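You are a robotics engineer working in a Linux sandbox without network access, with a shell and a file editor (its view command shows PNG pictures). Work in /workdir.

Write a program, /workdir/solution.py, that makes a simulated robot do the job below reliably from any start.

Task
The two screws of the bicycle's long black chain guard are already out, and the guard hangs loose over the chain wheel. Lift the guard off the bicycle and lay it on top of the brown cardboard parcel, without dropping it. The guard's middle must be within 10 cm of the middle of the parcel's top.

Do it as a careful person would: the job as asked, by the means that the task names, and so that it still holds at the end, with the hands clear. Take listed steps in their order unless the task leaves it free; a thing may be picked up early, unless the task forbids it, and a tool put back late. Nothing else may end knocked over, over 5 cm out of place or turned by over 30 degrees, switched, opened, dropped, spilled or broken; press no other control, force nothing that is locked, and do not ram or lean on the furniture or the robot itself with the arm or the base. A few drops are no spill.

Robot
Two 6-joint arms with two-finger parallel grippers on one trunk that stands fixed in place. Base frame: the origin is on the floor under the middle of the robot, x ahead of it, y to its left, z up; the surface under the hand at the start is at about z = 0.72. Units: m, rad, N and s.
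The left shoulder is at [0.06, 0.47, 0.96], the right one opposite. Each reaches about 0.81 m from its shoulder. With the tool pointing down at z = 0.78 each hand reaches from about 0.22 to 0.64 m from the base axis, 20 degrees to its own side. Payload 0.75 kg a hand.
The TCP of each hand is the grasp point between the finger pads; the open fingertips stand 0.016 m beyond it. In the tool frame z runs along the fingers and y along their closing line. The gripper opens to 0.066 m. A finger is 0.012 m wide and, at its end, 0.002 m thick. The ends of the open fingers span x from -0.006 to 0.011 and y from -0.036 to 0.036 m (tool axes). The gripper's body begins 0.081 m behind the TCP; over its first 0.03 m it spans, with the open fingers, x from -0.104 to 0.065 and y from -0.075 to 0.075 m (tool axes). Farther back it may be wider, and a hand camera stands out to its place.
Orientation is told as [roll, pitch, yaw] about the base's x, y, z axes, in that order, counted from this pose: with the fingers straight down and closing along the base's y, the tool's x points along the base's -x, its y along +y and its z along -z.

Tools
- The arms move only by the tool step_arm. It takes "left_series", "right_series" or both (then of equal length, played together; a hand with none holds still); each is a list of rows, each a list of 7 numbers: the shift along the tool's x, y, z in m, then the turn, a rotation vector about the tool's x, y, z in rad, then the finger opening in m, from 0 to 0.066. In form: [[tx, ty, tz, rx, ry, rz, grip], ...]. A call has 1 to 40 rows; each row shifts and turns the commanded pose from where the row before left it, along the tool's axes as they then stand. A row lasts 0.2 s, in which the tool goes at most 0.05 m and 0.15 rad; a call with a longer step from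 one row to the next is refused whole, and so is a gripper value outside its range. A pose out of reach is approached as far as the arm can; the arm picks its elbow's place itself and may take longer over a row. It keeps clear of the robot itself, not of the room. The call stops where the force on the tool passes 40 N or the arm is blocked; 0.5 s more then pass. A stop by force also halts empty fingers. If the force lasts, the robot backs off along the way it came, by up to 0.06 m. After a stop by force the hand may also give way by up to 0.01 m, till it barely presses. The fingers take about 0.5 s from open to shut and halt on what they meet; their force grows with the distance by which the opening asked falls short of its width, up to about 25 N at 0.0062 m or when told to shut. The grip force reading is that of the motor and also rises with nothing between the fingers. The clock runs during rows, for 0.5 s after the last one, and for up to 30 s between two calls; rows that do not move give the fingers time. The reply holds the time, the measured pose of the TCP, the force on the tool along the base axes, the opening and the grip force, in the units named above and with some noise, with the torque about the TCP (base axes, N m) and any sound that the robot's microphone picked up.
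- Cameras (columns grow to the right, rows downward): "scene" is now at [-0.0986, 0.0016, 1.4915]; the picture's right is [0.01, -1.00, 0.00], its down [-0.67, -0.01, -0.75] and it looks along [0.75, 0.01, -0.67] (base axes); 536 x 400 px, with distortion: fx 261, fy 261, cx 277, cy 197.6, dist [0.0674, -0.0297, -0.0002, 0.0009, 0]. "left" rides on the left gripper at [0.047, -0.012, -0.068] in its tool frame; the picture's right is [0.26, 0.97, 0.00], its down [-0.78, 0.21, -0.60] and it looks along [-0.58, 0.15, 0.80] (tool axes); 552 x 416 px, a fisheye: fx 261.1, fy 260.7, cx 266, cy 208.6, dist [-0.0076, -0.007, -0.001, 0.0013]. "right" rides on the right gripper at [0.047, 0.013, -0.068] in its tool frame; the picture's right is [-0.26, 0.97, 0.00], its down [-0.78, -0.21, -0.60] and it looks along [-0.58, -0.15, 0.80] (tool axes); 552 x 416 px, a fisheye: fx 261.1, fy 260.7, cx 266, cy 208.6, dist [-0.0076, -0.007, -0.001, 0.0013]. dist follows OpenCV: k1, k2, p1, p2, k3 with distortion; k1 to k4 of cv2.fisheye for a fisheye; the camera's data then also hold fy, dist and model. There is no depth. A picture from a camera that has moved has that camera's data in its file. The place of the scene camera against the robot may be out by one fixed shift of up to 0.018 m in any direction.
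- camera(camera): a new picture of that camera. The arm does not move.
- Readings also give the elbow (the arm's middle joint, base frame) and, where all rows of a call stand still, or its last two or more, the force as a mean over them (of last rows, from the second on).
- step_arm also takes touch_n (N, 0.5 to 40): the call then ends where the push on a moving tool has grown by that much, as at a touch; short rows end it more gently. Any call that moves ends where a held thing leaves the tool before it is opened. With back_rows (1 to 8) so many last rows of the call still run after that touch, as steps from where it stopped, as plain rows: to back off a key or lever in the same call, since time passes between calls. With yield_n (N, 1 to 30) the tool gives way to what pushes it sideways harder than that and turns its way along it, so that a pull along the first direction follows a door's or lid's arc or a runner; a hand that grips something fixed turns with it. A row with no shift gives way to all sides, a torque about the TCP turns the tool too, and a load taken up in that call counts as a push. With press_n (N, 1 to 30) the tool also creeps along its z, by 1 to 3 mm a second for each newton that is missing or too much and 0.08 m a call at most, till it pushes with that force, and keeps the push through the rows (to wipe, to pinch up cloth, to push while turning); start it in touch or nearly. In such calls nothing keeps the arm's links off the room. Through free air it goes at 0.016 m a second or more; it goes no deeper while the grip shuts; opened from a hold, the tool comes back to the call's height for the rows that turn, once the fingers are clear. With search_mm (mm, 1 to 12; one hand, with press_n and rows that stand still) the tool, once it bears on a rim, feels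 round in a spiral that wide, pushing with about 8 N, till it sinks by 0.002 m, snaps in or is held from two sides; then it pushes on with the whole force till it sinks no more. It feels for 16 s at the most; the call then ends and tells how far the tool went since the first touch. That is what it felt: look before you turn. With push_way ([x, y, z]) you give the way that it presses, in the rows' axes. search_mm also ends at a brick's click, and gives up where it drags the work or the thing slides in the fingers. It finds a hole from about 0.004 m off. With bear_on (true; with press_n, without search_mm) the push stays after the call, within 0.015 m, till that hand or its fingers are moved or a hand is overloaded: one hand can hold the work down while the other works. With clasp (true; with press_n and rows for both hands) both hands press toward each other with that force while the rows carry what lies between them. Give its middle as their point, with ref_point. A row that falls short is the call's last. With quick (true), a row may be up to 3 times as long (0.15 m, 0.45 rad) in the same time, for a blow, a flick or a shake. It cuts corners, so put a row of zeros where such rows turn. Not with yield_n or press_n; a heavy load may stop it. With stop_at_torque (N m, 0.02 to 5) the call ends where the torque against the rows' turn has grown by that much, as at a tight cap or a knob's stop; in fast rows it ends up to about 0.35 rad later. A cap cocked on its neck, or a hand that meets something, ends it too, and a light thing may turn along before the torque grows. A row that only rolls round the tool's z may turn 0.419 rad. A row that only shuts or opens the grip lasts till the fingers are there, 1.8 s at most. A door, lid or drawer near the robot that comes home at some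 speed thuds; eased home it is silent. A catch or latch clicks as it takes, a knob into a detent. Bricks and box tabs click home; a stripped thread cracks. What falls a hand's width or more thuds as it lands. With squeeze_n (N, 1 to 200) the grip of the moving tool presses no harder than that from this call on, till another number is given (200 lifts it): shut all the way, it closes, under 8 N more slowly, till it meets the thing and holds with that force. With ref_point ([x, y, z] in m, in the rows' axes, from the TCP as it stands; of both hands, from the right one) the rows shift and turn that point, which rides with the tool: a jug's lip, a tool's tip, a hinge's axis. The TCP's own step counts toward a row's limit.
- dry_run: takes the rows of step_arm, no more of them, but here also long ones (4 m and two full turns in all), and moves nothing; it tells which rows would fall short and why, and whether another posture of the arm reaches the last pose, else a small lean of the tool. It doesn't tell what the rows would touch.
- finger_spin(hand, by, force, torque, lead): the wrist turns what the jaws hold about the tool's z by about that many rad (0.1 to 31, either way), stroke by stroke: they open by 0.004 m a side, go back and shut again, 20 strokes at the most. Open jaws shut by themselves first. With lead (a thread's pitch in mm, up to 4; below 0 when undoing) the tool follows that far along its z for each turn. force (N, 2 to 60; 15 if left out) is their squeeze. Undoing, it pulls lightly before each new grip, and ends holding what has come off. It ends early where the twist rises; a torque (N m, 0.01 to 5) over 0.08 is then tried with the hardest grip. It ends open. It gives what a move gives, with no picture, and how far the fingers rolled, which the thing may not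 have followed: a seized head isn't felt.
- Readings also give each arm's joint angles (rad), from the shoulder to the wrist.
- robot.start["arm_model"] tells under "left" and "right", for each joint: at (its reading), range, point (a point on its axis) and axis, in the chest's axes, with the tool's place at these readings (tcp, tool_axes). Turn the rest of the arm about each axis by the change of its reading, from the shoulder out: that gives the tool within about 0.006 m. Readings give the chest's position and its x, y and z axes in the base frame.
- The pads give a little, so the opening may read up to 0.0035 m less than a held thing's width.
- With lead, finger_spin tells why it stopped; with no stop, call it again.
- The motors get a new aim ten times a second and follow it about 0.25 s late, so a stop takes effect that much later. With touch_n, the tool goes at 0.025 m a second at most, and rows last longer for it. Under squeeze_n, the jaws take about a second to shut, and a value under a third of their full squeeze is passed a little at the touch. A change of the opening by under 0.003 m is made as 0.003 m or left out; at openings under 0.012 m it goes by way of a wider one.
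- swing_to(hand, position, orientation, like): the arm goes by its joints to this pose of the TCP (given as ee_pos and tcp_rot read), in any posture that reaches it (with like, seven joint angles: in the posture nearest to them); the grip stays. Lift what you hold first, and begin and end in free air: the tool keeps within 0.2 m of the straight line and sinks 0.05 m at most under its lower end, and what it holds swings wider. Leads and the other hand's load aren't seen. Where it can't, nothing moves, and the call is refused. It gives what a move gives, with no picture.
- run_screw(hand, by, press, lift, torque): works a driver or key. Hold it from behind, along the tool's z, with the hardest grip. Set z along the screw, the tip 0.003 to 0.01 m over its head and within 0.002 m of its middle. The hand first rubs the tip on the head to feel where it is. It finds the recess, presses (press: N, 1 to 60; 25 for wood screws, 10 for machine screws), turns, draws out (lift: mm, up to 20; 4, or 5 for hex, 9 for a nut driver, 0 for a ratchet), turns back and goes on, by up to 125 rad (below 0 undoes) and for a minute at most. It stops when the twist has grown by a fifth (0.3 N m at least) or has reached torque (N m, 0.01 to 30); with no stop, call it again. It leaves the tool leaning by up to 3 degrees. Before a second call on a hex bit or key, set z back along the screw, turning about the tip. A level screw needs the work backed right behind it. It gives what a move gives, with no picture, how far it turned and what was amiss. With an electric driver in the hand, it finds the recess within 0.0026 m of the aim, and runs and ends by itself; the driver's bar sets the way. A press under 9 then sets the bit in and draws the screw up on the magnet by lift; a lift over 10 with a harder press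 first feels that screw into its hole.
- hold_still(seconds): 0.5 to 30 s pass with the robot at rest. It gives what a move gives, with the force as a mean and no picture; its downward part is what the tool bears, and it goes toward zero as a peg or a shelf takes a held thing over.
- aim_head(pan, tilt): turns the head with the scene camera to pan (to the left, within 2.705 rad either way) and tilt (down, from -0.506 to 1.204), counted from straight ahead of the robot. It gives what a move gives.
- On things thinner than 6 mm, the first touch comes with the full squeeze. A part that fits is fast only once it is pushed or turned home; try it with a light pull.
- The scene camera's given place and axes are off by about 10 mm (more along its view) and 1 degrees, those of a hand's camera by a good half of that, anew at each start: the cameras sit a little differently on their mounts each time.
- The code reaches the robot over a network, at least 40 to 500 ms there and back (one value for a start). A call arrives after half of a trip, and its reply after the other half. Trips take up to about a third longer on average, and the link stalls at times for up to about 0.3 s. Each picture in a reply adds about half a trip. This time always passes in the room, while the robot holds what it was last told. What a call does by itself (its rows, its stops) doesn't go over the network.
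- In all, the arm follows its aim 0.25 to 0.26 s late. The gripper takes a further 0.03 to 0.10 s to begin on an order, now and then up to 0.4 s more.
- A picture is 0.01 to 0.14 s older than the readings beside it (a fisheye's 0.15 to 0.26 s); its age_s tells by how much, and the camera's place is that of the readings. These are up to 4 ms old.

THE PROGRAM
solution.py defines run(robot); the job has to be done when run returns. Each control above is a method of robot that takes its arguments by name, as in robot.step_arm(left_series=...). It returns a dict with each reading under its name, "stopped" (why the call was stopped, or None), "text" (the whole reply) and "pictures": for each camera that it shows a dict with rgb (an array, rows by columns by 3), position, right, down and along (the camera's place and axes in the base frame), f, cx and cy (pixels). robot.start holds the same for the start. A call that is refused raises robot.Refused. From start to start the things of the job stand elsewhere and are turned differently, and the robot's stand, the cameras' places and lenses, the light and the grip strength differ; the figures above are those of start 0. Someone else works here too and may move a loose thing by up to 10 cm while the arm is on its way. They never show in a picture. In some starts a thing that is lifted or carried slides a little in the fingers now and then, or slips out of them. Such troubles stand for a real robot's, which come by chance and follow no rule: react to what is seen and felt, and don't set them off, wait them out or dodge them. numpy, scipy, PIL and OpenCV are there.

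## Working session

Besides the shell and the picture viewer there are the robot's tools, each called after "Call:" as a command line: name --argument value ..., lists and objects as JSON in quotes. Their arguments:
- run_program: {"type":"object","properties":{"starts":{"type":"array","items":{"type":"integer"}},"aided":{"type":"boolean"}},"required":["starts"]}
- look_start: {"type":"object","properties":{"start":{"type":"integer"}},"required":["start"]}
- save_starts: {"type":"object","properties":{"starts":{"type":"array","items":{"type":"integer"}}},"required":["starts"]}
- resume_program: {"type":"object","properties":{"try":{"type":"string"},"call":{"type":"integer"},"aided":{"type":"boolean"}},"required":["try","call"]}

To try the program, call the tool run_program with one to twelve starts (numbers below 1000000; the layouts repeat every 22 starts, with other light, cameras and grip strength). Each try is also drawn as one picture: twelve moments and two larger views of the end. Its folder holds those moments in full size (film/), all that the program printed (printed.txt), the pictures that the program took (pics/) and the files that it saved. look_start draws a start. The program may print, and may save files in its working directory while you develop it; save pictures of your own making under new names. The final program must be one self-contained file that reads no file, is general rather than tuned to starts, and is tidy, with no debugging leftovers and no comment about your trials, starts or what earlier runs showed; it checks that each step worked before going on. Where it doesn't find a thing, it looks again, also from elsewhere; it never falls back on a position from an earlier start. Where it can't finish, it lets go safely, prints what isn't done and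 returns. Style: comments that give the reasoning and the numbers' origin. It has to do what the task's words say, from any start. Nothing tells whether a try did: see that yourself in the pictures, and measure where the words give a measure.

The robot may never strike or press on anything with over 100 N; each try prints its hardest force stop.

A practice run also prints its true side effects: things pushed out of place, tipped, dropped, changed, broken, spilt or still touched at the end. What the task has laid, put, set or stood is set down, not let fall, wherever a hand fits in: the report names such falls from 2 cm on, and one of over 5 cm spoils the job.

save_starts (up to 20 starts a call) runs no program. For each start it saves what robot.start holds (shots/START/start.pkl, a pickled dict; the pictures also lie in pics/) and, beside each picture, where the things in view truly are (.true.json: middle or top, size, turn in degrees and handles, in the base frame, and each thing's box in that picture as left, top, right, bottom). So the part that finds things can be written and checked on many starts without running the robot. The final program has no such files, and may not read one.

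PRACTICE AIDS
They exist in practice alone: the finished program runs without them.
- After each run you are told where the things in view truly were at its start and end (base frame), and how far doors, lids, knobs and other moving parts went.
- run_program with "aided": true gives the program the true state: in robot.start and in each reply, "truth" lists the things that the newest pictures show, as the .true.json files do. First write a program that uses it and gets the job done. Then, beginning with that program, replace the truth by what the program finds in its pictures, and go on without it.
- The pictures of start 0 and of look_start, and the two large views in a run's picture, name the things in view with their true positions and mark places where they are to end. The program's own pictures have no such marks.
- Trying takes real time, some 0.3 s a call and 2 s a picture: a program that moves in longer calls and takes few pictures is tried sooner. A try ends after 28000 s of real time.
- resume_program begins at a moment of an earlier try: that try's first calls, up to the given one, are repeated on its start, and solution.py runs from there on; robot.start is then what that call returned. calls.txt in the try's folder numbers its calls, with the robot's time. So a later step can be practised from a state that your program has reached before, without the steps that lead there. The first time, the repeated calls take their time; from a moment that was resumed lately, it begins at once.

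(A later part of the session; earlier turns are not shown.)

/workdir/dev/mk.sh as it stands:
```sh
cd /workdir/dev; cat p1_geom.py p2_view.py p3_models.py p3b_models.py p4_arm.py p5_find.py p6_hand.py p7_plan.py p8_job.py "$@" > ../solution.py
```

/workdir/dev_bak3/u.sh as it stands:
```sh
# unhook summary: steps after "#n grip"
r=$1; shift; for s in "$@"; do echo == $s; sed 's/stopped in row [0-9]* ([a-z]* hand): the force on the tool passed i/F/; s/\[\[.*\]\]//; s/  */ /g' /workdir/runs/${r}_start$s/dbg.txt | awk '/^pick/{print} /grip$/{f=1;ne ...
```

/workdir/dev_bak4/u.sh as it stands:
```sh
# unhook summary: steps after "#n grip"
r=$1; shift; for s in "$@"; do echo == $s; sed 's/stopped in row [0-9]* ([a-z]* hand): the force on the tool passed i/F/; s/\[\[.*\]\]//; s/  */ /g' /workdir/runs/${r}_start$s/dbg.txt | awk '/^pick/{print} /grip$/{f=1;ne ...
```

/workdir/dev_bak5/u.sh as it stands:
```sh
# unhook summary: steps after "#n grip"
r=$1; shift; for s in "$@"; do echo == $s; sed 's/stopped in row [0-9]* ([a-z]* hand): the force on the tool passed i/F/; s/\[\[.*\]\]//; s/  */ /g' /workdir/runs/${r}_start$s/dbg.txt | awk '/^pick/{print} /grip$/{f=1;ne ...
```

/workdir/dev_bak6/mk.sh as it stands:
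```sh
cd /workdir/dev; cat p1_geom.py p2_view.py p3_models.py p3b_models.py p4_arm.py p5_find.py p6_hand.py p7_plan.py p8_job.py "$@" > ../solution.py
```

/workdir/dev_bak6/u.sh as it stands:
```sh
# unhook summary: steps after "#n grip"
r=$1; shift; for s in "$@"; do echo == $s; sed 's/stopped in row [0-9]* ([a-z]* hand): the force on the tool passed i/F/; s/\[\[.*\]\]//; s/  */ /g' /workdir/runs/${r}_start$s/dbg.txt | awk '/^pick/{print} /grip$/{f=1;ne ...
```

```bash
cd /workdir/dev; cat p6_hand.py; cat u.sh; cat dbgrun.py; cat x12.py xs.py; diff p8_job.py ../dev_bak6/p8_job.py
```

```text
# ---------------------------------------------------------------- moving a hand

class Setback(Exception):
    """A step did not work out; the job looks again and goes on from what it then sees."""


class Hand:
    """One arm with its gripper and camera, moved by joint paths that are sent as tool rows."""

    # Friction lets each joint's command swing this far (rad) before the joint turns back;
    # measured in free air. At the shoulder that is 2 cm at the tool, so it is fed forward.
    PLAY = np.array([0.004, 0.036, 0.011, 0.003, 0.006, 0.003])
    FAST, STEADY, SLOW = 0.035, 0.02, 0.005     # m per row: empty, carrying, near things
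    OPEN = 0.066

    def __init__(self, robot, side):
        self.robot, self.side, self.arm = robot, side, Arm(side)
        self.read(robot.start)
        self.aim, self.opening, self.home = self.tool, self.width, self.q
        self.bias, self.slack = np.zeros(6), np.zeros(6)
        # The camera sits up to 18 mm off its stated place; the fingers in view show where.
        view = View(robot.start["pictures"][side])
        self.stated = view.place = inverse(self.tool) @ view.place
        doubt = [0.007, 0.006, 0.008] + [0.006] * 3
        fingers, support = align(view, Fingers(self.width), np.eye(4), doubt, view.eye, (12, 8, 5, 3, 2))
        self.mount = inverse(fingers) @ self.stated if support > 0.5 else self.stated

    def read(self, reply):
        turned = Rotation.from_euler("xyz", reply[self.side + "_tcp_rot"]).as_matrix()
        self.tool = pose(turned @ DOWN, reply[self.side + "_ee_pos"])
        self.q = np.delete(np.array(reply[self.side + "_joint angles"], float), 2)   # 2 is a dummy
        self.width, self.reply = reply[self.side + "_grip_width"], reply

    @property
    def holds(self):
        """Whether the shut fingers have anything between them; the bare plate reads 2.7 mm."""
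        return self.opening == 0 and self.width > 0.0012

    def send(self, aims, **options):
        """Commands these tool poses, a row each. Returns why the robot stopped, or None."""
        rows, at = [], self.aim
        for aim in aims:
            step = inverse(at) @ aim
            spin, shift = turn_of(step[:3, :3]), step[:3, 3]
            parts = int(max(np.linalg.norm(shift) / 0.049, np.linalg.norm(spin) / 0.149)) + 1
            rows += [[*map(float, shift @ turn(spin * i / parts) / parts), *map(float, spin / parts),
                      float(self.opening)] for i in range(parts)]
            at = aim
        for first in range(0, len(rows), 40):
            self.read(self.robot.step_arm(**{self.side + "_series": rows[first:first + 40]}, **options))
            if self.reply["stopped"]:
                # A stop makes the measured pose the commanded one.
                self.aim, self.bias, self.slack = self.tool, np.zeros(6), np.zeros(6)
                return self.reply["stopped"]
            if "out of reach" in self.reply["text"]:
                # A row that falls short ends the call too, and the command stays where it got to.
                self.aim = self.arm.links(self.q + self.bias + self.slack)[0]
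                return "it fell short"
        self.aim = at
        return None

    def follow(self, corners, pace):
        """Runs a joint path from here, easing in and out. Returns why it stopped, or None.

        `pace` is one for the whole path, or one for the leg up to each corner.
        """
        legs = [between(a, b, 0.01) for a, b in zip([self.q, *corners], corners)]
        path, paces = np.vstack(legs), np.repeat(np.broadcast_to(pace, len(legs)), [len(leg) for leg in legs])
        tools = self.arm.links(path)[0]
        spins = Rotation.from_matrix(np.swapaxes(tools[:-1, :3, :3], 1, 2) @ tools[1:, :3, :3]).magnitude()
        # A turn counts as the sweep of the guard's ends, 0.25 m from the fingers.
        steps = np.maximum(np.linalg.norm(np.diff(tools[:, :3, 3], axis=0), axis=1), 0.25 * spins)
        run = np.r_[0, np.cumsum(steps / paces[1:] + 1e-9)]
        ticks = np.arange(int(run[-1]) + 2 + 2 * (steps.sum() > 0.04))
        speed = np.minimum(np.minimum(ticks + 1, ticks[::-1] + 1) / 3, 1)
        marks = np.cumsum(speed) * run[-1] / speed.sum()
        aims, last = [], self.q
        for q in np.column_stack([np.interp(marks, run, joint) for joint in path.T]):
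            sense = np.clip((q - last) / 0.002, -1, 1)
            self.slack = np.clip(self.slack + sense * self.PLAY, -self.PLAY / 2, self.PLAY / 2)
            aims.append(self.arm.links(q + self.bias + self.slack)[0])
            last = q
        stopped = self.send(aims)
        if not stopped:
            # What is left is sag under the load. The cap is worth 11 N with the arm stretched
            # and 25 N with it folded (the shoulder yields about 0.01 rad per N m).
            self.bias = np.clip(self.bias + 0.8 * (last - self.q), -0.07, 0.07)
        return stopped

    def slide(self, goal, pace):
        """Moves the tool straight to a pose. Returns why it stopped, or None."""
        for attempt in range(4):
            start, step = self.tool, inverse(self.tool) @ goal
            shares = np.linspace(0, 1, int(np.linalg.norm(step[:3, 3]) / 0.02) + 2)[1:, None]
            way = self.arm.solve(nudged(start, shares * np.r_[step[:3, 3], turn_of(step[:3, :3])], np.zeros(3)))
            if np.isnan(way).any() or np.abs(np.diff([self.q, *way], axis=0)).max() > 1.0:
                return "out of reach"
            stopped = self.follow(way, self.SLOW / 2 if attempt else pace)
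            if not self.dragged(stopped, start, attempt):
                break
        return stopped

    def dragged(self, stopped, start, attempt):
        """Whether a stop may be due to friction, which alone reads as up to 40 N in some postures.

        If so, a slower attempt gets farther; against an obstacle it does not.
        """
        gained = np.linalg.norm(self.tool[:3, 3] - start[:3, 3])
        return bool(stopped) and "force" in stopped and (attempt == 0 or gained > 0.004)

    def settle(self, goal, within=0.002):
        """Like slide, and repeated for as long as that brings the readings nearer."""
        before = np.inf
        while True:
            stopped = self.slide(goal, self.SLOW)
            short = np.linalg.norm(self.tool[:3, 3] - goal[:3, 3])
            if stopped or not within < short < 0.75 * before:
                return stopped
            before = short

    def grip(self, opening, squeeze=200):
        self.opening = opening
        return self.send([self.aim] * 4, squeeze_n=squeeze)

    def look(self):
        """A hand-camera picture, placed by the calibrated mount, with the fingers masked."""
        self.read(self.robot.hold_still(seconds=0.5))       # the picture is up to 0.26 s old
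        view = View(self.robot.camera(camera=self.side)["pictures"][self.side])
        view.place = self.tool @ self.mount
        for part in Fingers(self.width).hulls():
            view.hide(apply(self.tool, part), 5)
        return view
r=$1; shift; for s in "$@"; do echo "== $s $(grep -m1 pick /workdir/runs/${r}_start$s/dbg.txt | cut -c1-16) $(sed -n '/^shut/,/lay$/p' /workdir/runs/${r}_start$s/dbg.txt | sed '/lay$/q' | sed -E 's/^  ! t[0-9]+ n[0-9]+ +e.*//; s/^  ! .* F .*/F/; s/^  ! .*/B/; s/^ (stopped[^[]*)?\[([^]]*)\].*(w[0-9]+).*/[\2]\3/; s/  */ /g' | tr '\n' ' ' | sed 's/  */ /g')"; done
import pickle
def note(*a):
    with open('dbg.txt','a') as f: print(*a,file=f)
class DBG:
    LOG=[];ROUNDS=6
    @staticmethod
    def survey(job,v,score):
        DBG.LOG.append(('survey',v.lens,v.place,v.usable,job.guard,'guard'));pickle.dump(DBG.LOG,open('log.pkl','wb'))
        note(f'[{len(DBG.LOG)-1}] survey',np.round(1000*job.guard[:3,3]).astype(int),np.round(1000*job.parcel[:2,3]).astype(int),f's{score:.2f} z{job.guard[2,2]:.2f} cr{np.degrees(job.crank):.0f}')
    @staticmethod
    def say(*a): note(*[str(x)[:110] for x in a])
    @staticmethod
    def fit(tag,hand,v,N,s,m='guard'):
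        DBG.LOG.append((tag,v.lens,v.place,v.usable,N,m));pickle.dump(DBG.LOG,open('log.pkl','wb'))
        o=f'[{len(DBG.LOG)-1}] {tag} {s:.2f}'
        if m!='parcel' and hand:
            I=inverse(hand.tool)@N;T=inverse(I)
            o+=f' '+','.join(f'{1000*x:.0f}' for x in T[:3,3])+(' z'+','.join(f'{100*x:.0f}' for x in T[:3,2]) if tag=='hold' else '')
        else: o+=f' {np.round(N[:3,3],3)} tilt{np.degrees(np.arccos(min(N[2,2],1))):.0f}'
        note(o)
    @staticmethod
    def place(job,T,c):
        g=inverse(job.parcel)@T@job.held;note(f'place c{c:.1f} at{np.round(1000*g[:3,3]).astype(int)} roll{np.degrees(np.arccos(np.clip(g[2,2],-1,1))):.0f} yaw{np.degrees(np.arctan2(g[1,0],g[0,0])):.0f}')
    @staticmethod
    def truth(job):
        if 'truth' in job.robot.start:
            g={t['name']:t for t in job.robot.camera(camera='scene')['truth']}.get('chain guard',{});note('   truth',g.get('centre'),g.get('yaw'),g.get('tilt'),g.get('foot_top_z'))
    @staticmethod
    def variant(V):
        import os,re
        k=int(re.findall(r'start(\d+)',os.getcwd())[-1])//22;return V[k%len(V)]
    @staticmethod
    def step(job,hand,goal,stopped):
        o=f" {stopped[:60] if stopped else ''}{np.round(1000*(hand.tool[:3,3]-goal[:3,3])).astype(int)} {np.round(np.degrees(turn_of(hand.tool[:3,:3]@goal[:3,:3].T))).astype(int)} w{hand.width*1000:.0f}"
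        if 'truth' in job.robot.start:
            t={t['name']:t for t in job.robot.camera(camera='scene')['truth']};g=t.get('chain guard')
            if g: o+=f" {np.round(1000*np.array(g['centre'])).astype(int)} {g['yaw']:.0f} {g['tilt']} {g['foot_top_z']} cr{t.get('pedal crank',{}).get('now')}"
        note(o)
    @staticmethod
    def way(arm,room,load,path,band,spare,margin):
        f=lambda p:'/'.join(f'{1000*x:.0f}' for x in np.percentile(room.clearance(arm,p,load),[0,15,50]))
        if margin<.03 or spare<-.005: note(f'way m{margin} {f(path)} -> {f(band)} sp{1000*spare:.0f}')
_send=Hand.send
def _s(self,aims,**o):
    r=_send(self,aims,**o);e=np.linalg.norm(self.tool[:3,3]-aims[-1][:3,3])
    if r or e>.06:
        t=self.reply['text'];f=self.reply[self.side+'_contact_force']
        note(f"  ! t{self.reply['t']:.0f} n{len(aims)} {(r or '')[11:17]}{' F' if r and 'force' in r else (r or '')[28:60]} e{1000*e:.0f} p{np.round(1000*self.tool[:3,3]).astype(int)} q{np.round(self.q,2).tolist()} f{np.round(f).astype(int)}",)
    return r
Hand.send=_s
class Counting:
    def __init__(s,r): s.r=r;s.n=0;s.start=r.start;s.Refused=r.Refused
    def __getattr__(s,k):
        def f(**a):
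            s.n+=1;return getattr(s.r,k)(**a)
        return f
SNAPS=[];JOB=[]
def snap(tag):
    j=JOB[0];F=[EDGE,FLANGE,BELLY,None]
    SNAPS.append(dict(tag=tag,call=j.robot.n,hands=[{k:getattr(h,k) for k in 'aim opening home bias slack mount stated'.split()} for h in j.hands],
        job={k:getattr(j,k) for k in 'bicycle parcel guard crank held offset'.split()},family=F.index(j.family),holder=j.hands.index(j.holder) if j.holder else None,
        before=j.before and (j.before.lens,j.before.place,j.before.usable),args=ARGS[:]))
    pickle.dump(SNAPS,open('snaps.pkl','wb'));note(f'#{j.robot.n} {tag}')
ARGS=[]
def _wrap(cls,name,when=lambda *a,**k:True):
    f=getattr(cls,name)
    def g(self,*a,**k):
        if name=='grasp': ARGS[:]=[self.hands.index(a[0]),[EDGE,FLANGE,BELLY,None].index(a[1]),a[2]]
        elif when(*a,**k): snap(name)
        return f(self,*a,**k)
    setattr(cls,name,g)
_wrap(Hand,'grip',lambda o,s=200:o==0 and s<100);_wrap(Job,'hand_over');_wrap(Job,'lay');_wrap(Job,'grasp')
_init=Job.__init__
def _i(self,robot): JOB[:]=[self];_init(self,Counting(robot))
Job.__init__=_i
def restore(robot,run,call):
    s=[s for s in pickle.load(open(f'/workdir/runs/{run}/snaps.pkl','rb')) if s['call']==call][0];F=[EDGE,FLANGE,BELLY,None]
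    j=Job.__new__(Job);JOB[:]=[j];j.robot=Counting(robot);j.hands=[];rep=robot.hold_still(seconds=.5) if 'left_ee_pos' not in robot.start else robot.start
    for side,d in zip(HANDS,s['hands']):
        h=Hand.__new__(Hand);h.robot,h.side,h.arm=j.robot,side,Arm(side);h.__dict__.update(d);h.read(rep);j.hands.append(h)
    j.__dict__.update(s['job']);j.family=F[s['family']];j.holder=None if s['holder'] is None else j.hands[s['holder']];j.before=None;j.tried=[]
    if s['before']: j.before=View(s['before'][0]);j.before.place,j.before.usable=s['before'][1:]
    a=s['args'];return j,(a and (j.hands[a[0]],F[a[1]],a[2]))
def run(robot):
    import os,re
    k=int(re.findall(r'start(\d+)',os.getcwd())[-1]);RUN,CALL=CASES[k]
    job,(hand,fam,num)=restore(robot,RUN,CALL);T0=hand.tool;G0,_=true_guard(job);B=job.bicycle;g=job.guard
    ahead,up,away=B[:3,0],unit(Z-g[2,2]*g[:3,2]),-B[:3,1];sq=None
    for n,r,*s in STEPS:
        if n!=sq:
            hand.grip(0,n)
            if sq is None: T0=hand.tool
            sq=n
        T=pose(about(g[:3,0],np.radians(r))@T0[:3,:3],T0[:3,3]+np.array(s)/1000@[ahead,up,away])
        for extra in (0,.012,.024,.036):
            st=hand.slide(shifted(T,extra*Z),Hand.SLOW);show(job,hand,f'{s}+{1000*extra:.0f}',T0,G0)
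            if hand.tool[2,3]>T[2,3]-.008 or not hand.holds: break
        if not hand.holds: return
CASES={619:('097_start619',20),614:('097_start614',22),600:('096_start600',17),603:('096_start603',20)}
STEPS=[(15,0,3,32,-1),(15,0,12,42,2),(200,0,15,57,8),(200,0,16,68,14),(200,0,16,68,60)]
303,316d302
<     def heave(self, hand, goal):
<         """Raises the guard to a pose, aiming higher while friction holds it back.
< 
<         The soft arm follows sideways more readily than upward: if it went on outward too early,
<         it would drag the guard against the crank and turn that.
<         """
<         for extra in (0, 0.012, 0.024):
<             self.check_grip()
<             stopped = hand.slide(shifted(goal, extra * Z), Hand.SLOW)
<             DBG.step(self, hand, goal, stopped)
<             if hand.tool[2, 3] > goal[2, 3] - 0.009:
<                 break
<         return stopped
< 
321,323c307,309
<             raised, slid, *way = shifted(grasped, steps)
<             for goal in raised, slid:       # in the light grip it pivots about its nose
<                 self.heave(hand, goal)
---
>             raised, *way = shifted(grasped, steps)
>             stopped = hand.settle(raised, 0.008)      # in the light grip it pivots about its nose
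>             DBG.step(self, hand, raised, stopped)
329c315
<         for more in np.outer([0, 0.008], self.bicycle[:3, 0] + Z):
---
>         for more in np.outer([0, 0.008, 0.016], self.bicycle[:3, 0] + Z):
331c317,319
<                 stopped = self.heave(hand, shifted(goal, more))
---
>                 self.check_grip()
>                 stopped = hand.slide(shifted(goal, more), Hand.SLOW)
>                 DBG.step(self, hand, shifted(goal, more), stopped)
```

```bash
cd /workdir/dev; sh u.sh 100 614 600 625 641 636 137; sed -n 1,40p ../runs/100_start625/dbg.txt | cut -c1-170; diff p7_plan.py ../dev_bak6/p7_plan.py; cat xh.py
```

```text
== 614 pick left E 73 [ shut 0.0446 [ 4 3 -24]w41 [-4 -9 3]w37 [ 2 2 -7]w38 F [ 8 6 -19]w36 [-3 -7 7]w31 [ 0 -2 1]w31 [0 1 2]w31 [ 0 -1 2]w31 #32 lay 
== 600 pick left E 44 [ shut 0.0412 [ 3 5 -23]w37 [-2 -6 0]w36 [ 3 4 -10]w36 [-4 -2 34]w32 [ 0 0 10]w31 [ 0 -1 -2]w31 [-1 -1 1]w31 [-1 0 1]w31 #27 lay 
== 625 pick left E 73 [ shut 0.0456 [ 2 3 -22]w41 [-2 -6 -4]w39 [ 5 4 -13]w40 B [-8 -2 52]w0 SETBACK the guard has left the hand [5] survey [502 -23 808] [570 -92] s1.23 z0.83 cr221 SETBACK no hand can get at the guard [6] survey [533 -6 811] [570 -84] s1.21 z0.88 cr218 SETBACK no hand can get at the guard [7] survey [539 -5 807] [570 -84] s1.19 z0.88 cr218 SETBACK no hand can get at the guard [8] survey [538 -6 808] [570 -84] s1.19 z0.88 cr218 SETBACK no hand can get at the guard [9] survey [533 -7 811] [570 -84] s1.18 z0.89 cr218 SETBACK no hand can get at the guard 
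== 641 pick left E 70 [ shut 0.0439 [ 1 4 -19]w39 F F [-7 -9 5]w36 [ 0 3 -6]w37 [ 8 7 -17]w36 [ -3 -10 10]w31 [-1 -2 0]w31 [1 2 2]w31 [-1 -1 1]w31 #31 lay 
== 636 pick left E 74 [ shut 0.0459 [ 5 4 -26]w43 [ 2 -2 -9]w40 F [ -2 -10 6]w33 [ 1 2 -4]w33 [ 3 5 -4]w32 [2 2 0]w32 [-1 0 2]w32 [0 1 2]w32 #34 lay 
== 137 pick right E 104 shut 0.0429 [2 0 3]w37 [3 0 4]w35 [2 0 5]w33 [ 2 -1 5]w32 F F [ 16 2 -17]w31 [ 6 1 -7]w31 [-2 1 4]w31 [-3 -1 1]w31 [-1 0 -4]w31 [0 0 2]w31 #39 lay 
[0] survey [ 703  226 1035] [567 -82] s2.00 z-0.29 cr221
pick left E 73 [3.7 3.8 3.9 4.4 4.6]
[1] see 0.88 10,108,110
[2] see 0.87 9,92,107
[3] see 0.84 24,86,29
[4] see 0.83 35,61,15
 in [0 0 0] [0 0 0] w58
#20 grip
shut 0.0456
 [  2   3 -22] [1 3 0] w41
  ! t38 n8  e62 p[ 683  188 1102] q[0.31, 0.6, 0.91, 0.68, 0.69, -1.51] f[  2   1 -14]
 [-2 -6 -4] [ 1  2 -1] w39
  ! t40 n5  e68 p[ 684  186 1103] q[0.31, 0.6, 0.92, 0.68, 0.66, -1.5] f[28 -3 -3]
 [  5   4 -13] [0 1 0] w40
  ! t43 n7 row 7 : the held thing left the tool;  e31 p[ 672  180 1168] q[0.34, 0.54, 0.87, 0.64, 0.66, -1.47] f[-6  1 -3]
 stopped in row 7 (left hand): the held thing left the tool; [-8 -2 52] [-1 -4  0] w0
SETBACK the guard has left the hand
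[5] survey [502 -23 808] [570 -92] s1.23 z0.83 cr221
SETBACK no hand can get at the guard
[6] survey [533  -6 811] [570 -84] s1.21 z0.88 cr218
SETBACK no hand can get at the guard
[7] survey [539  -5 807] [570 -84] s1.19 z0.88 cr218
SETBACK no hand can get at the guard
[8] survey [538  -6 808] [570 -84] s1.19 z0.88 cr218
SETBACK no hand can get at the guard
[9] survey [533  -7 811] [570 -84] s1.18 z0.89 cr218
SETBACK no hand can get at the guard
106c106
<     slid some 18 mm forward.
---
>     slid some 15 mm forward.
109c109
<     steps = [[3, 32, -1], [14, 42, 2], [19, 55, 8], [19, 68, 14], [19, 68, 35], [19, 68, 60]]
---
>     steps = [[3, 32, -2], [11, 44, 2], [15, 57, 8], [16, 68, 14], [16, 68, 35], [16, 68, 60]]
def gpose(tilt,yaw,exz,c):
    ex=np.r_[np.sqrt(1-exz**2)*np.array([np.cos(np.radians(yaw)),np.sin(np.radians(yaw))]),exz]
    h=unit(np.cross(ex,[0,0,1]));u=np.cross(h,ex);s=np.clip(np.cos(np.radians(tilt))/u[2],-1,1);ez=h*np.sqrt(1-s*s)+u*s
    return pose(np.c_[ex,np.cross(ez,ex),ez],c)
def true_guard(job):
    t={t['name']:t for t in job.robot.camera(camera='scene')['truth']};g=t['chain guard'];h=g['foot_top_z'][1]-g['foot_top_z'][0]
    e=min((abs(np.abs(gpose(g['tilt'],g['yaw'],e,g['centre'])[2,:3])@[.498,.111,.031]-h),e) for e in np.arange(0,.9,.002))[1]
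    return gpose(g['tilt'],g['yaw'],e,g['centre']),t.get('pedal crank',{}).get('now')
def show(job,hand,tag,T0,G0):
    G,cr=true_guard(job);R=job.bicycle[:3,:3];i=lambda v:','.join(f'{x:.0f}' for x in v)
    note(tag,'tool',i(1000*(hand.tool[:3,3]-T0[:3,3])@R),'nose',i(1000*(apply(G,[.2045,0,.0155])-apply(G0,[.2045,0,.0155]))@R),'mid',i(1000*(apply(G,[.04,.055,0])-apply(G0,[.04,.055,0]))@R),
      'tt',i(np.degrees(G0[:3,:3].T@turn_of(hand.tool[:3,:3]@T0[:3,:3].T))),'turn',i(np.degrees(turn_of((inverse(G0)@G)[:3,:3]))),'f',i(np.array(hand.reply[hand.side+'_contact_force'])@R),f'w{hand.width*1000:.1f} cr{cr}')
```

```bash
cd /workdir/dev; sh u.sh 097 609 610 611 612 613 614 615 616 617 618 619 620;  sh u.sh 096 600 603 604 605 606 607 608; cat ../runs/100_start625/calls.txt | sed -n 15,32p
```

```text
== 609 pick left E 42 [ shut 0.0407 [-2 -3 -6]w36 [ 0 -1 4]w30 [2 1 2]w30 [1 0 2]w30 [-2 0 1]w30 [1 0 2]w30 #30 lay 
== 610 pick left E 41 [ shut 0.0402 [-1 -2 -6]w36 [0 2 8]w30 [0 1 1]w30 [0 1 1]w30 [1 1 3]w30 [-2 -2 3]w30 #33 lay 
== 611 pick left E 48 [ shut 0.0428 [-4 -7 -3]w38 [ 1 1 -14]w36 [ 8 2 -22]w36 F [ 3 -3 -21]w30 [1 0 0]w30 [-1 0 2]w30 #31 lay 
== 612 pick left E 48 [ shut 0.0422 [-2 -5 -5]w37 [ 1 0 -12]w36 [-4 0 19]w30 [0 0 3]w30 [0 1 2]w30 [-2 1 1]w30 #33 lay 
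== 613 pick left E 45 [ shut 0.0411 [-4 -4 -5]w36 [-3 -3 -3]w35 [ 3 -1 -7]w35 [6 5 2]w30 [2 3 3]w30 [-1 0 3]w30 #29 lay 
== 614 pick left E 73 [ shut 0.0454 [ 4 3 -21]w41 [ 11 10 -31]w40 F F [ 17 16 -44]w38 F [ 3 -1 -18]w29 [ 1 -1 -1]w29 [-1 0 2]w29 #33 lay 
== 615 pick left E 40 [ shut 0.0405 [-1 -3 -6]w36 [0 0 9]w30 [1 2 2]w30 [0 0 1]w30 [-1 0 3]w30 [0 0 2]w30 #30 lay 
== 616 pick left E 40 [ shut 0.0408 [-1 -5 1]w36 [-1 -1 -3]w34 [1 1 6]w31 [ 0 -1 3]w31 [-1 1 3]w31 [0 0 2]w31 #31 lay 
== 617 pick left E 44 [ shut 0.0406 [-3 -3 -7]w35 [1 0 2]w30 [ 5 3 -6]w30 [0 0 1]w30 [1 0 4]w30 [0 0 2]w30 #30 lay 
== 618 pick left E 42 [ shut 0.0402 [-1 -2 -6]w36 [ 0 1 13]w30 [1 3 3]w30 [0 0 2]w30 [1 0 3]w30 [0 0 2]w30 #34 lay 
== 619 pick left E 74 [ shut 0.0456 [ 2 2 -23]w42 [ 9 9 -33]w41 F F [ 15 14 -44]w39 F F [ 18 18 -54]w35 F F F [ 18 16 -48]w31 [ 5 -1 -18]w30 #33 lay 
== 620 pick left E 45 [ shut 0.0407 [ -1 -2 -12]w36 [-3 -5 -5]w35 [2 2 9]w31 [3 3 7]w31 [0 1 3]w31 [-1 1 0]w31 #31 lay 
== 600 pick left E 44 [ shut 0.0415 [ 0 -3 -7]w37 [ 5 6 -18]w36 B [ 10 6 -25]w35 [ 12 8 -37]w33 F [ 4 -1 -14]w30 [0 0 0]w30 #28 lay 
== 603 pick left E 73 [ shut 0.0458 [-1 -4 -8]w40 [ 4 3 -17]w39 F [ 8 8 -29]w36 [-4 -8 1]w30 [-1 -2 3]w30 [-2 0 1]w30 #31 lay 
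== 604 pick left E 44 [ shut 0.0414 [ 2 2 -19]w38 [-6 -5 24]w31 [-1 -1 6]w31 [-1 0 1]w31 [ 0 -1 2]w31 [-1 0 2]w31 #30 lay 
== 605 pick left E 43 [ shut 0.0405 [-3 -5 -4]w36 [-2 -4 7]w31 [2 4 2]w31 [0 1 2]w31 [0 1 5]w31 [ 0 -1 3]w31 #32 lay 
== 606 pick left E 44 [ shut 0.0412 [-2 -2 -7]w36 [-1 -2 -2]w30 [ 5 3 -2]w30 [ 0 -1 2]w30 [-1 0 2]w30 [1 1 3]w30 #29 lay 
== 607 pick left E 74 [ shut 0.0454 [-1 -5 -6]w40 [ 4 3 -17]w39 F [ 8 7 -28]w36 [-4 -7 -4]w30 [-1 -2 5]w30 [-1 -1 3]w30 #33 lay 
== 608 pick left E 44 [ shut 0.0411 [-1 -2 -8]w35 [-1 -3 -5]w34 [3 2 7]w30 [0 1 2]w30 [0 1 5]w30 [ 0 -1 1]w30 #26 lay 
15 24.8 s hold_still
16 24.9 s camera
17 27.6 s step_arm
18 28.7 s hold_still
19 28.8 s camera
20 31.3 s step_arm
21 33.4 s step_arm
22 35.7 s step_arm
23 38.0 s step_arm
24 39.6 s step_arm
25 43.4 s step_arm
26 44.8 s step_arm
27 44.9 s camera
28 47.0 s step_arm
29 52.7 s step_arm
30 54.0 s aim_head
31 54.1 s camera
32 57.9 s aim_head
```

```bash
cd /workdir/dev; cat ../runs/100_start625/printed.txt | head -20; grep -n "#.* grip" ../runs/100_start{600,614,641,636}/dbg.txt
cat > xs.py <<'E'
CASES={625:('100_start625',20),619:('097_start619',20),614:('097_start614',22),600:('096_start600',17),603:('096_start603',20)}
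STEPS=[(15,0,3,32,-1),(15,0,14,42,2),(200,0,19,55,8),(200,0,19,68,14),(200,0,19,68,60)]
E
sh mk.sh dbgrun.py xh.py x12.py xs.py
```

```text
Setback: the guard has left the hand
Setback: no hand can get at the guard
Setback: no hand can get at the guard
Setback: no hand can get at the guard
Setback: no hand can get at the guard
Setback: no hand can get at the guard
Not done: the guard was not seen lying on the parcel.
../runs/100_start600/dbg.txt:7:#17 grip
../runs/100_start614/dbg.txt:8:#21 grip
../runs/100_start641/dbg.txt:8:#20 grip
../runs/100_start636/dbg.txt:8:#23 grip
```

Call:
resume_program --try "runs/100_start625" --call 20 --aided true

```text
start 625: the program ran to its end; ended at 44 s after 10 calls; force stops 0; side effects: chain guard was dropped, not set down; picture: runs/101_start625/film.png
truly, at the start (base frame, m): chain guard middle [0.705, 0.223, 1.022], turned -92.0 degrees; parcel middle [0.556, -0.077, 0.795], turned -148.0 degrees; stand catch middle [0.68, 0.631, 1.092], turned to -0.0 degrees (shut 0.0, open 90.0); rear guard bracket middle [0.699, 0.337, 1.11], turned to 0.0 degrees (shut 0.0, open 0.0); front wheel middle [0.722, -0.521, 1.063], turned to -0.6 degrees (shut 0.0, open 360.0); rear sprocket middle [0.715, 0.597, 1.112], turned to -2.3 degrees (shut 0.0, open 360.0); right pedal middle [0.612, 0.232, 0.942], turned to 0.0 degrees (shut 0.0, open 360.0)
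truly, at the end (base frame, m): chain guard middle [0.72, 0.185, 0.934], turned -117.0 degrees; parcel middle [0.556, -0.077, 0.795], turned -148.0 degrees; pedal crank middle [0.748, 0.097, 1.058], turned to -9.6 degrees (shut 0.0, open 360.0); rear brake stirrup middle [0.759, 0.242, 1.053], slid to -0.0 (shut 0.0, open 0.004); rear guard bracket middle [0.699, 0.337, 1.11], turned to -0.0 degrees (shut 0.0, open 0.0); right pedal middle [0.612, 0.213, 0.923], turned to 0.4 degrees (shut 0.0, open 360.0); long brake rod middle [0.738, -0.085, 1.269], slid to -0.0 (shut -0.001, open 0.005); bicycle middle [0.761, 0.324, 1.34], turned -90.0 degrees; left pedal middle [0.91, -0.019, 1.193], turned to 0.4 degrees (shut 0.0, open 360.0); rear sprocket middle [0.714, 0.597, 1.112], turned to -23.1 degrees (shut 0.0, open 360.0); rear wheel middle [0.761, 0.597, 1.112], turned to 0.0 degrees (shut 0.0, open 360.0); front wheel middle [0.721, -0.521, 1.062], turned to -0.6 degrees (shut 0.0, open 360.0)
truly, parts that move: stand catch turns from 0 (shut) to 90 (open) degrees: -0 at the start, -0 to -0 on the way, -0 at the end; rear guard bracket turns from 0 (shut) to 0 (open) degrees: 0 at the start, 0 to 0 on the way, -0 at the end; front wheel turns from 0 (shut) to 360 (open) degrees: -0.6 at the start, -0.6 to -0.6 on the way, -0.6 at the end; rear sprocket turns from 0 (shut) to 360 (open) degrees: -2.3 at the start, -23.1 to -2.3 on the way, -23.1 at the end; right pedal turns from 0 (shut) to 360 (open) degrees: 0 at the start, 0 to 0.4 on the way, 0.4 at the end; rear brake stirrup slides from 0 (shut) to 4 (open) mm: -0 at the start, -0 to -0 on the way, -0 at the end; rear wheel turns from 0 (shut) to 360 (open) degrees: 0 at the start, 0 to 0 on the way, 0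 at the end; pedal crank turns from 0 (shut) to 360 (open) degrees: -1 at the start, -9.6 to -1 on the way, -9.6 at the end
```

```bash
cd /workdir/dev; cut -c1-200 ../runs/101_start625/dbg.txt; ls ../runs/101_start625/ ../runs/101_start625/film
```

```text
#1 grip
[3, 32, -1]+0 tool 0,-4,8 nose 0,0,-1 mid 0,-1,-0 tt -3,1,-1 turn 1,-0,-0 f -6,-13,-18 w41.1 cr-1.3
[3, 32, -1]+12 tool 11,-9,30 nose 11,-4,11 mid 11,-6,21 tt -2,-0,-0 turn 5,-2,-3 f -2,-6,-15 w39.1 cr-1.3
  ! t41 n4  e64 p[ 683  186 1106] q[0.32, 0.59, 0.93, 0.67, 0.64, -1.51] f[28 -4 -2]
[14, 42, 2]+0 tool 12,-8,31 nose 11,-4,12 mid 10,-4,21 tt -0,0,-1 turn 2,-2,-3 f 5,28,-2 w40.5 cr-1.3
  ! t44 n6 row 6 : the held thing left the tool;  e30 p[ 672  182 1165] q[0.33, 0.55, 0.86, 0.64, 0.67, -1.47] f[-6  1 -4]
[14, 42, 2]+12 tool 16,-19,90 nose -56,-20,4 mid -4,-4,-102 tt 3,-1,2 turn 18,6,40 f -1,-5,-4 w0.3 cr-9.6
../runs/101_start625/:
calls.txt
dbg.txt
film
film.png
pics
printed.txt
snaps.pkl
solution.py

../runs/101_start625/film:
00_0s.png
01_6s.png
02_11s.png
03_17s.png
04_24s.png
05_29s.png
06_31s.png
07_36s.png
08_39s.png
09_41s.png
10_44s.png
11_44s.png
```

```bash
cd /workdir/dev; cat > xs.py <<'E'
CASES={625:('100_start625',20),619:('097_start619',20),614:('097_start614',22),600:('096_start600',17),603:('096_start603',20)}
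STEPS=[(15,0,3,32,-1),(200,0,16,42,2),(200,0,19,55,8),(200,0,19,68,14),(200,0,19,68,60)]
E
sh mk.sh dbgrun.py xh.py x12.py xs.py
```

```text
(no output)
```

Call:
resume_program --try "runs/100_start625" --call 20 --aided true

```text
start 625: the program ran to its end; ended at 51 s after 17 calls; force stops 0; side effects: chain guard is still touched; picture: runs/102_start625/film.png
truly, at the start (base frame, m): chain guard middle [0.705, 0.223, 1.022], turned -92.0 degrees; parcel middle [0.556, -0.077, 0.795], turned -148.0 degrees; stand catch middle [0.68, 0.631, 1.092], turned to -0.0 degrees (shut 0.0, open 90.0); rear guard bracket middle [0.699, 0.337, 1.11], turned to 0.0 degrees (shut 0.0, open 0.0); front wheel middle [0.722, -0.521, 1.063], turned to -0.6 degrees (shut 0.0, open 360.0); rear sprocket middle [0.715, 0.597, 1.112], turned to -2.3 degrees (shut 0.0, open 360.0); right pedal middle [0.612, 0.232, 0.942], turned to 0.0 degrees (shut 0.0, open 360.0)
truly, at the end (base frame, m): chain guard middle [0.653, 0.205, 1.089], turned -93.0 degrees; parcel middle [0.556, -0.077, 0.795], turned -148.0 degrees; pedal crank middle [0.749, 0.097, 1.058], turned to -1.3 degrees (shut 0.0, open 360.0); rear brake stirrup middle [0.759, 0.242, 1.053], slid to -0.0 (shut 0.0, open 0.004); right pedal middle [0.612, 0.231, 0.941], turned to 0.0 degrees (shut 0.0, open 360.0); long brake rod middle [0.739, -0.085, 1.269], slid to -0.0 (shut -0.001, open 0.005); bicycle middle [0.762, 0.324, 1.34], turned -90.0 degrees; left pedal middle [0.911, -0.037, 1.175], turned to 0.0 degrees (shut 0.0, open 360.0); front wheel middle [0.722, -0.521, 1.062], turned to -0.6 degrees (shut 0.0, open 360.0); rear sprocket middle [0.715, 0.597, 1.112],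 turned to -3.0 degrees (shut 0.0, open 360.0); rear wheel middle [0.762, 0.597, 1.112], turned to 0.0 degrees (shut 0.0, open 360.0)
truly, parts that move: stand catch turns from 0 (shut) to 90 (open) degrees: -0 at the start, -0 to -0 on the way, -0 at the end; rear guard bracket turns from 0 (shut) to 0 (open) degrees: 0 at the start, 0 to 0 on the way, -0 at the end; front wheel turns from 0 (shut) to 360 (open) degrees: -0.6 at the start, -0.6 to -0.6 on the way, -0.6 at the end; rear sprocket turns from 0 (shut) to 360 (open) degrees: -2.3 at the start, -3.1 to -2.3 on the way, -3 at the end; right pedal turns from 0 (shut) to 360 (open) degrees: 0 at the start, 0 to 0 on the way, 0 at the end; rear brake stirrup slides from 0 (shut) to 4 (open) mm: -0 at the start, -0 to -0 on the way, -0 at the end; pedal crank turns from 0 (shut) to 360 (open) degrees: -1 at the start, -1.3 to -1 on the way, -1.3 at the end; left pedal turns from 0 (shut) to 360 (open) degrees: 0 at the start, 0 to 0 on the way, 0 at the end
```

```bash
cd /workdir/dev; cut -c1-200 ../runs/102_start625/dbg.txt
```

```text
#1 grip
[3, 32, -1]+0 tool 0,-4,8 nose 0,0,-0 mid 0,-1,1 tt -3,1,-1 turn 1,-0,-0 f -7,-17,-19 w41.1 cr-1.3
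[3, 32, -1]+12 tool 11,-9,30 nose 11,-4,11 mid 11,-6,21 tt -2,-0,-0 turn 5,-2,-3 f -4,-13,-20 w39.4 cr-1.3
  ! t42 n4  e64 p[ 682  186 1105] q[0.32, 0.6, 0.92, 0.67, 0.67, -1.5] f[25  0 -2]
[16, 42, 2]+0 tool 12,-9,30 nose 12,-3,12 mid 12,-5,22 tt -1,0,-1 turn 5,-2,-3 f 0,25,-2 w39.1 cr-1.3
[16, 42, 2]+12 tool 25,-16,72 nose 22,5,72 mid 24,-15,58 tt 2,-0,1 turn 27,-0,3 f 3,5,-9 w31.6 cr-1.3
[19, 55, 8]+0 tool 19,-19,58 nose 17,5,53 mid 19,-18,43 tt 1,-0,1 turn 26,-0,2 f 11,30,3 w30.9 cr-1.3
[19, 68, 14]+0 tool 20,-29,67 nose 18,-6,60 mid 19,-28,51 tt 0,-0,0 turn 25,-0,1 f 6,18,-4 w30.9 cr-1.3
[19, 68, 60]+0 tool 20,-77,71 nose 18,-52,65 mid 20,-75,55 tt 0,-0,0 turn 26,-0,1 f 9,24,1 w30.9 cr-1.3
```

Call:
resume_program --try "runs/097_start619" --call 20 --aided true

```text
start 619: the program ran to its end; ended at 63 s after 18 calls; force stops 1, the hardest at 40 N; side effects: chain guard is still touched; picture: runs/103_start619/film.png
truly, at the start (base frame, m): chain guard middle [0.705, 0.223, 1.022], turned -92.0 degrees; parcel middle [0.534, -0.097, 0.795], turned 102.0 degrees; stand catch middle [0.68, 0.631, 1.092], turned to -0.0 degrees (shut 0.0, open 90.0); rear guard bracket middle [0.699, 0.337, 1.11], turned to 0.0 degrees (shut 0.0, open 0.0); front wheel middle [0.722, -0.521, 1.063], turned to -0.6 degrees (shut 0.0, open 360.0); rear sprocket middle [0.715, 0.597, 1.112], turned to -2.3 degrees (shut 0.0, open 360.0); right pedal middle [0.612, 0.232, 0.942], turned to 0.0 degrees (shut 0.0, open 360.0)
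truly, at the end (base frame, m): chain guard middle [0.659, 0.202, 1.083], turned -96.0 degrees; parcel middle [0.534, -0.097, 0.795], turned 102.0 degrees; pedal crank middle [0.749, 0.097, 1.058], turned to -1.7 degrees (shut 0.0, open 360.0); rear brake stirrup middle [0.759, 0.242, 1.053], slid to -0.0 (shut 0.0, open 0.004); front guard bracket middle [0.707, 0.0, 1.087], turned to 0.0 degrees (shut 0.0, open 0.0); right pedal middle [0.612, 0.23, 0.94], turned to 0.0 degrees (shut 0.0, open 360.0); long brake rod middle [0.739, -0.085, 1.269], slid to -0.0 (shut -0.001, open 0.005); bicycle middle [0.762, 0.324, 1.34], turned -90.0 degrees; left pedal middle [0.911, -0.036, 1.176], turned to 0.0 degrees (shut 0.0, open 360.0); front wheel middle [0.722, -0.521, 1.062], turned to -0.6 degrees (shut 0.0, open 360.0); rear sprocket middle [0.715, 0.597, 1.112], turned to -4.1 degrees (shut 0.0, open 360.0); rear wheel middle [0.762, 0.597, 1.112], turned to 0.0 degrees (shut 0.0, open 360.0)
truly, parts that move: stand catch turns from 0 (shut) to 90 (open) degrees: -0 at the start, -0 to -0 on the way, -0 at the end; rear guard bracket turns from 0 (shut) to 0 (open) degrees: 0 at the start, 0 to 0 on the way, -0 at the end; front wheel turns from 0 (shut) to 360 (open) degrees: -0.6 at the start, -0.6 to -0.6 on the way, -0.6 at the end; rear sprocket turns from 0 (shut) to 360 (open) degrees: -2.3 at the start, -4.1 to -2.3 on the way, -4.1 at the end; right pedal turns from 0 (shut) to 360 (open) degrees: 0 at the start, 0 to 0 on the way, 0 at the end; rear brake stirrup slides from 0 (shut) to 4 (open) mm: -0 at the start, -0 to -0 on the way, -0 at the end; pedal crank turns from 0 (shut) to 360 (open) degrees: -1 at the start, -1.7 to -1 on the way, -1.7 at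 the end; left pedal turns from 0 (shut) to 360 (open) degrees: 0 at the start, 0 to 0 on the way, 0 at the end
```

Call:
resume_program --try "runs/097_start614" --call 22 --aided true

```text
start 614: the program ran to its end; ended at 50 s after 11 calls; force stops 0; side effects: chain guard was dropped, not set down; picture: runs/104_start614/film.png
truly, at the start (base frame, m): chain guard middle [0.705, 0.223, 1.022], turned -92.0 degrees; parcel middle [0.552, -0.071, 0.795], turned -156.0 degrees; stand catch middle [0.68, 0.631, 1.092], turned to -0.0 degrees (shut 0.0, open 90.0); rear guard bracket middle [0.699, 0.337, 1.11], turned to 0.0 degrees (shut 0.0, open 0.0); rear sprocket middle [0.715, 0.597, 1.112], turned to -2.3 degrees (shut 0.0, open 360.0); front wheel middle [0.722, -0.521, 1.063], turned to -0.6 degrees (shut 0.0, open 360.0); right pedal middle [0.612, 0.232, 0.942], turned to 0.0 degrees (shut 0.0, open 360.0)
truly, at the end (base frame, m): chain guard middle [0.725, 0.196, 0.928], turned -118.0 degrees; parcel middle [0.552, -0.071, 0.795], turned -156.0 degrees; rear brake stirrup middle [0.759, 0.242, 1.053], slid to -0.0 (shut 0.0, open 0.004); pedal crank middle [0.749, 0.097, 1.058], turned to -5.3 degrees (shut 0.0, open 360.0); rear guard bracket middle [0.699, 0.337, 1.11], turned to -0.0 degrees (shut 0.0, open 0.0); right pedal middle [0.612, 0.223, 0.932], turned to 0.2 degrees (shut 0.0, open 360.0); long brake rod middle [0.739, -0.085, 1.269], slid to -0.0 (shut -0.001, open 0.005); left pedal middle [0.911, -0.029, 1.184], turned to 0.2 degrees (shut 0.0, open 360.0); bicycle middle [0.762, 0.324, 1.34], turned -90.0 degrees; rear sprocket middle [0.715, 0.597, 1.112], turned to -12.7 degrees (shut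 0.0, open 360.0); rear wheel middle [0.762, 0.597, 1.112], turned to 0.0 degrees (shut 0.0, open 360.0); front wheel middle [0.722, -0.521, 1.062], turned to -0.6 degrees (shut 0.0, open 360.0); pliers handle middle [0.837, 0.336, 0.729], turned to -0.0 degrees (shut -13.0, open 22.0)
truly, parts that move: stand catch turns from 0 (shut) to 90 (open) degrees: -0 at the start, -0 to -0 on the way, -0 at the end; rear guard bracket turns from 0 (shut) to 0 (open) degrees: 0 at the start, 0 to 0 on the way, -0 at the end; rear sprocket turns from 0 (shut) to 360 (open) degrees: -2.3 at the start, -12.7 to -2.3 on the way, -12.7 at the end; front wheel turns from 0 (shut) to 360 (open) degrees: -0.6 at the start, -0.6 to -0.6 on the way, -0.6 at the end; right pedal turns from 0 (shut) to 360 (open) degrees: 0 at the start, 0 to 0.2 on the way, 0.2 at the end; rear brake stirrup slides from 0 (shut) to 4 (open) mm: -0 at the start, -0 to -0 on the way, -0 at the end; rear wheel turns from 0 (shut) to 360 (open) degrees: 0 at the start, 0 to 0 on the way, 0 at the end; pedal crank turns from 0 (shut) to 360 (open) degrees: -1 at the start, -5.3 to -1 on the way, -5.3 at the end
```

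Call:
resume_program --try "runs/096_start600" --call 17 --aided true

```text
start 600: the program ran to its end; ended at 63 s after 18 calls; force stops 1, the hardest at 40 N; side effects: chain guard is still touched; picture: runs/105_start600/film.png
truly, at the start (base frame, m): chain guard middle [0.655, 0.273, 1.022], turned -92.0 degrees; parcel middle [0.466, -0.122, 0.795], turned -155.0 degrees; rear guard bracket middle [0.649, 0.387, 1.11], turned to 0.0 degrees (shut 0.0, open 0.0); front wheel middle [0.672, -0.471, 1.063], turned to -0.6 degrees (shut 0.0, open 360.0); right pedal middle [0.562, 0.282, 0.942], turned to 0.0 degrees (shut 0.0, open 360.0); stand catch middle [0.63, 0.681, 1.092], turned to -0.0 degrees (shut 0.0, open 90.0); rear sprocket middle [0.665, 0.647, 1.112], turned to -2.3 degrees (shut 0.0, open 360.0); flat screwdriver middle [0.456, -0.524, 0.731], turned -30.0 degrees; rear wheel middle [0.712, 0.647, 1.112], turned to 0.0 degrees (shut 0.0, open 360.0)
truly, at the end (base frame, m): chain guard middle [0.603, 0.248, 1.086], turned -97.0 degrees; parcel middle [0.466, -0.122, 0.795], turned -155.0 degrees; pedal crank middle [0.699, 0.147, 1.058], turned to -1.4 degrees (shut 0.0, open 360.0); rear guard bracket middle [0.65, 0.388, 1.11], turned to -0.0 degrees (shut 0.0, open 0.0); rear brake stirrup middle [0.71, 0.292, 1.053], slid to -0.0 (shut 0.0, open 0.004); front guard bracket middle [0.658, 0.05, 1.087], turned to 0.0 degrees (shut 0.0, open 0.0); right pedal middle [0.562, 0.281, 0.941], turned to 0.0 degrees (shut 0.0, open 360.0); long brake rod middle [0.689, -0.035, 1.269], slid to -0.0 (shut -0.001, open 0.005); bicycle middle [0.712, 0.374, 1.34], turned -90.0 degrees; left pedal middle [0.861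, 0.013, 1.175], turned to 0.0 degrees (shut 0.0, open 360.0); front wheel middle [0.672, -0.471, 1.063], turned to -0.6 degrees (shut 0.0, open 360.0); rear sprocket middle [0.665, 0.647, 1.113], turned to -3.5 degrees (shut 0.0, open 360.0); flat screwdriver middle [0.456, -0.524, 0.731], turned -30.0 degrees; rear wheel middle [0.712, 0.647, 1.112], turned to 0.0 degrees (shut 0.0, open 360.0)
truly, parts that move: rear guard bracket turns from 0 (shut) to 0 (open) degrees: 0 at the start, 0 to 0 on the way, -0 at the end; front wheel turns from 0 (shut) to 360 (open) degrees: -0.6 at the start, -0.6 to -0.6 on the way, -0.6 at the end; right pedal turns from 0 (shut) to 360 (open) degrees: 0 at the start, 0 to 0 on the way, 0 at the end; stand catch turns from 0 (shut) to 90 (open) degrees: -0 at the start, -0 to -0 on the way, -0 at the end; rear sprocket turns from 0 (shut) to 360 (open) degrees: -2.3 at the start, -3.5 to -2.3 on the way, -3.5 at the end; rear wheel turns from 0 (shut) to 360 (open) degrees: 0 at the start, 0 to 0 on the way, 0 at the end; rear brake stirrup slides from 0 (shut) to 4 (open) mm: -0 at the start, -0 to -0 on the way, -0 at the end; pedal crank turns from 0 (shut) to 360 (open) degrees: -1 at the start, -1.5 to -1 on the way, -1.4 at the end
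```

```bash
cd /workdir/dev; for r in 103_start619 104_start614 105_start600; do echo $r; cut -c1-200 ../runs/$r/dbg.txt; done
```

```text
103_start619
#1 grip
[3, 32, -1]+0 tool -0,-3,4 nose 0,0,0 mid 0,0,0 tt -2,1,-1 turn 0,-0,-0 f -5,-0,-14 w42.9 cr-1.6
[3, 32, -1]+12 tool 14,-11,33 nose 11,-4,12 mid 11,-5,21 tt -2,-0,0 turn 4,-2,-3 f 3,1,-13 w39.4 cr-1.7
[16, 42, 2]+0 tool 14,-11,34 nose 12,-4,12 mid 12,-6,22 tt -1,0,-0 turn 5,-2,-3 f 1,23,-3 w38.2 cr-1.7
  ! t50 n6 row 6  F e78 p[ 675  177 1107] q[0.32, 0.58, 0.96, 0.77, 0.64, -1.6] f[0 2 2]
[19, 55, 8]+0 tool 15,-16,34 nose 13,-10,10 mid 12,-12,20 tt -1,1,-1 turn 10,-4,-2 f -1,14,-2 w36.7 cr-1.7
[19, 55, 8]+12 tool 26,-23,58 nose 18,-0,67 mid 25,-18,37 tt -1,-0,0 turn 30,1,8 f 4,13,-6 w30.0 cr-1.7
[19, 68, 14]+0 tool 22,-30,67 nose 13,-7,76 mid 19,-26,45 tt 0,0,0 turn 31,1,8 f 9,30,2 w30.0 cr-1.7
[19, 68, 60]+0 tool 21,-77,69 nose 13,-53,78 mid 19,-72,47 tt 0,0,0 turn 31,1,8 f 8,26,0 w30.0 cr-1.7
104_start614
#1 grip
[3, 32, -1]+0 tool -0,-3,7 nose 0,-0,-0 mid 0,0,-0 tt -2,1,-1 turn -0,-0,-0 f -1,2,-13 w41.3 cr-1.6
  ! t41 n9  e71 p[ 678  186 1095] q[0.33, 0.57, 0.98, 0.63, 0.63, -1.57] f[  8  -1 -16]
[3, 32, -1]+12 tool 5,-7,20 nose 5,-2,2 mid 4,-4,10 tt -2,0,-1 turn 5,-2,-2 f 1,8,-16 w38.9 cr-1.6
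  ! t44 n9 row 9 : the held thing left the tool;  e30 p[ 668  182 1166] q[0.34, 0.52, 0.89, 0.59, 0.65, -1.52] f[1 0 1]
[3, 32, -1]+24 tool 8,-16,92 nose -64,-20,-4 mid -15,1,-108 tt 3,-1,2 turn 17,5,40 f -0,1,1 w4.6 cr-5.3
[16, 42, 2]+0 tool 18,-14,36 nose -64,-20,-4 mid -15,1,-108 tt -0,-0,0 turn 17,5,40 f -3,-4,2 w0.0 cr-5.3
105_start600
#1 grip
[3, 32, -1]+0 tool 0,-4,9 nose 0,0,-0 mid 0,-2,2 tt -2,1,-1 turn 2,-0,-1 f -2,4,-14 w37.7 cr-1.5
[3, 32, -1]+12 tool 12,-10,32 nose 13,-4,15 mid 12,-6,23 tt -2,-0,-0 turn 5,-2,-2 f -1,-7,-20 w36.2 cr-1.5
[16, 42, 2]+0 tool 13,-11,34 nose 14,-7,18 mid 13,-7,24 tt -1,0,-0 turn 5,-3,-2 f 2,22,-1 w35.7 cr-1.5
  ! t50 n6 row 6  F e73 p[ 626  236 1110] q[0.31, 0.36, 1.18, 0.38, 0.75, -1.32] f[0 1 3]
[19, 55, 8]+0 tool 13,-16,35 nose 14,-11,17 mid 14,-12,24 tt -1,0,-2 turn 9,-4,-1 f -2,4,-11 w34.2 cr-1.5
[19, 55, 8]+12 tool 26,-24,61 nose 26,-7,65 mid 29,-20,46 tt -1,1,1 turn 24,-1,6 f 1,4,-12 w29.9 cr-1.4
[19, 68, 14]+0 tool 23,-30,68 nose 23,-12,70 mid 25,-26,52 tt 0,0,1 turn 25,-1,5 f 8,24,2 w29.9 cr-1.4
[19, 68, 60]+0 tool 21,-79,68 nose 20,-64,70 mid 23,-75,53 tt 0,-0,0 turn 24,-2,5 f 6,21,4 w29.9 cr-1.4
```

```bash
cd /workdir/dev; sed -i 's/for extra in (0,.012,.024,.036)/for extra in EXTRAS/' x12.py; cat > xs.py <<'E'
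CASES={625:('100_start625',20),619:('097_start619',20),614:('097_start614',22),600:('096_start600',17),603:('096_start603',20),636:('100_start636',23),641:('100_start641',20)}
EXTRAS=(0,.012)
STEPS=[(15,0,10,30,-1),(200,0,24,42,0),(200,0,25,55,6),(200,0,22,68,14),(200,0,19,68,60)]
E
sh mk.sh dbgrun.py xh.py x12.py xs.py
```

```text
(no output)
```

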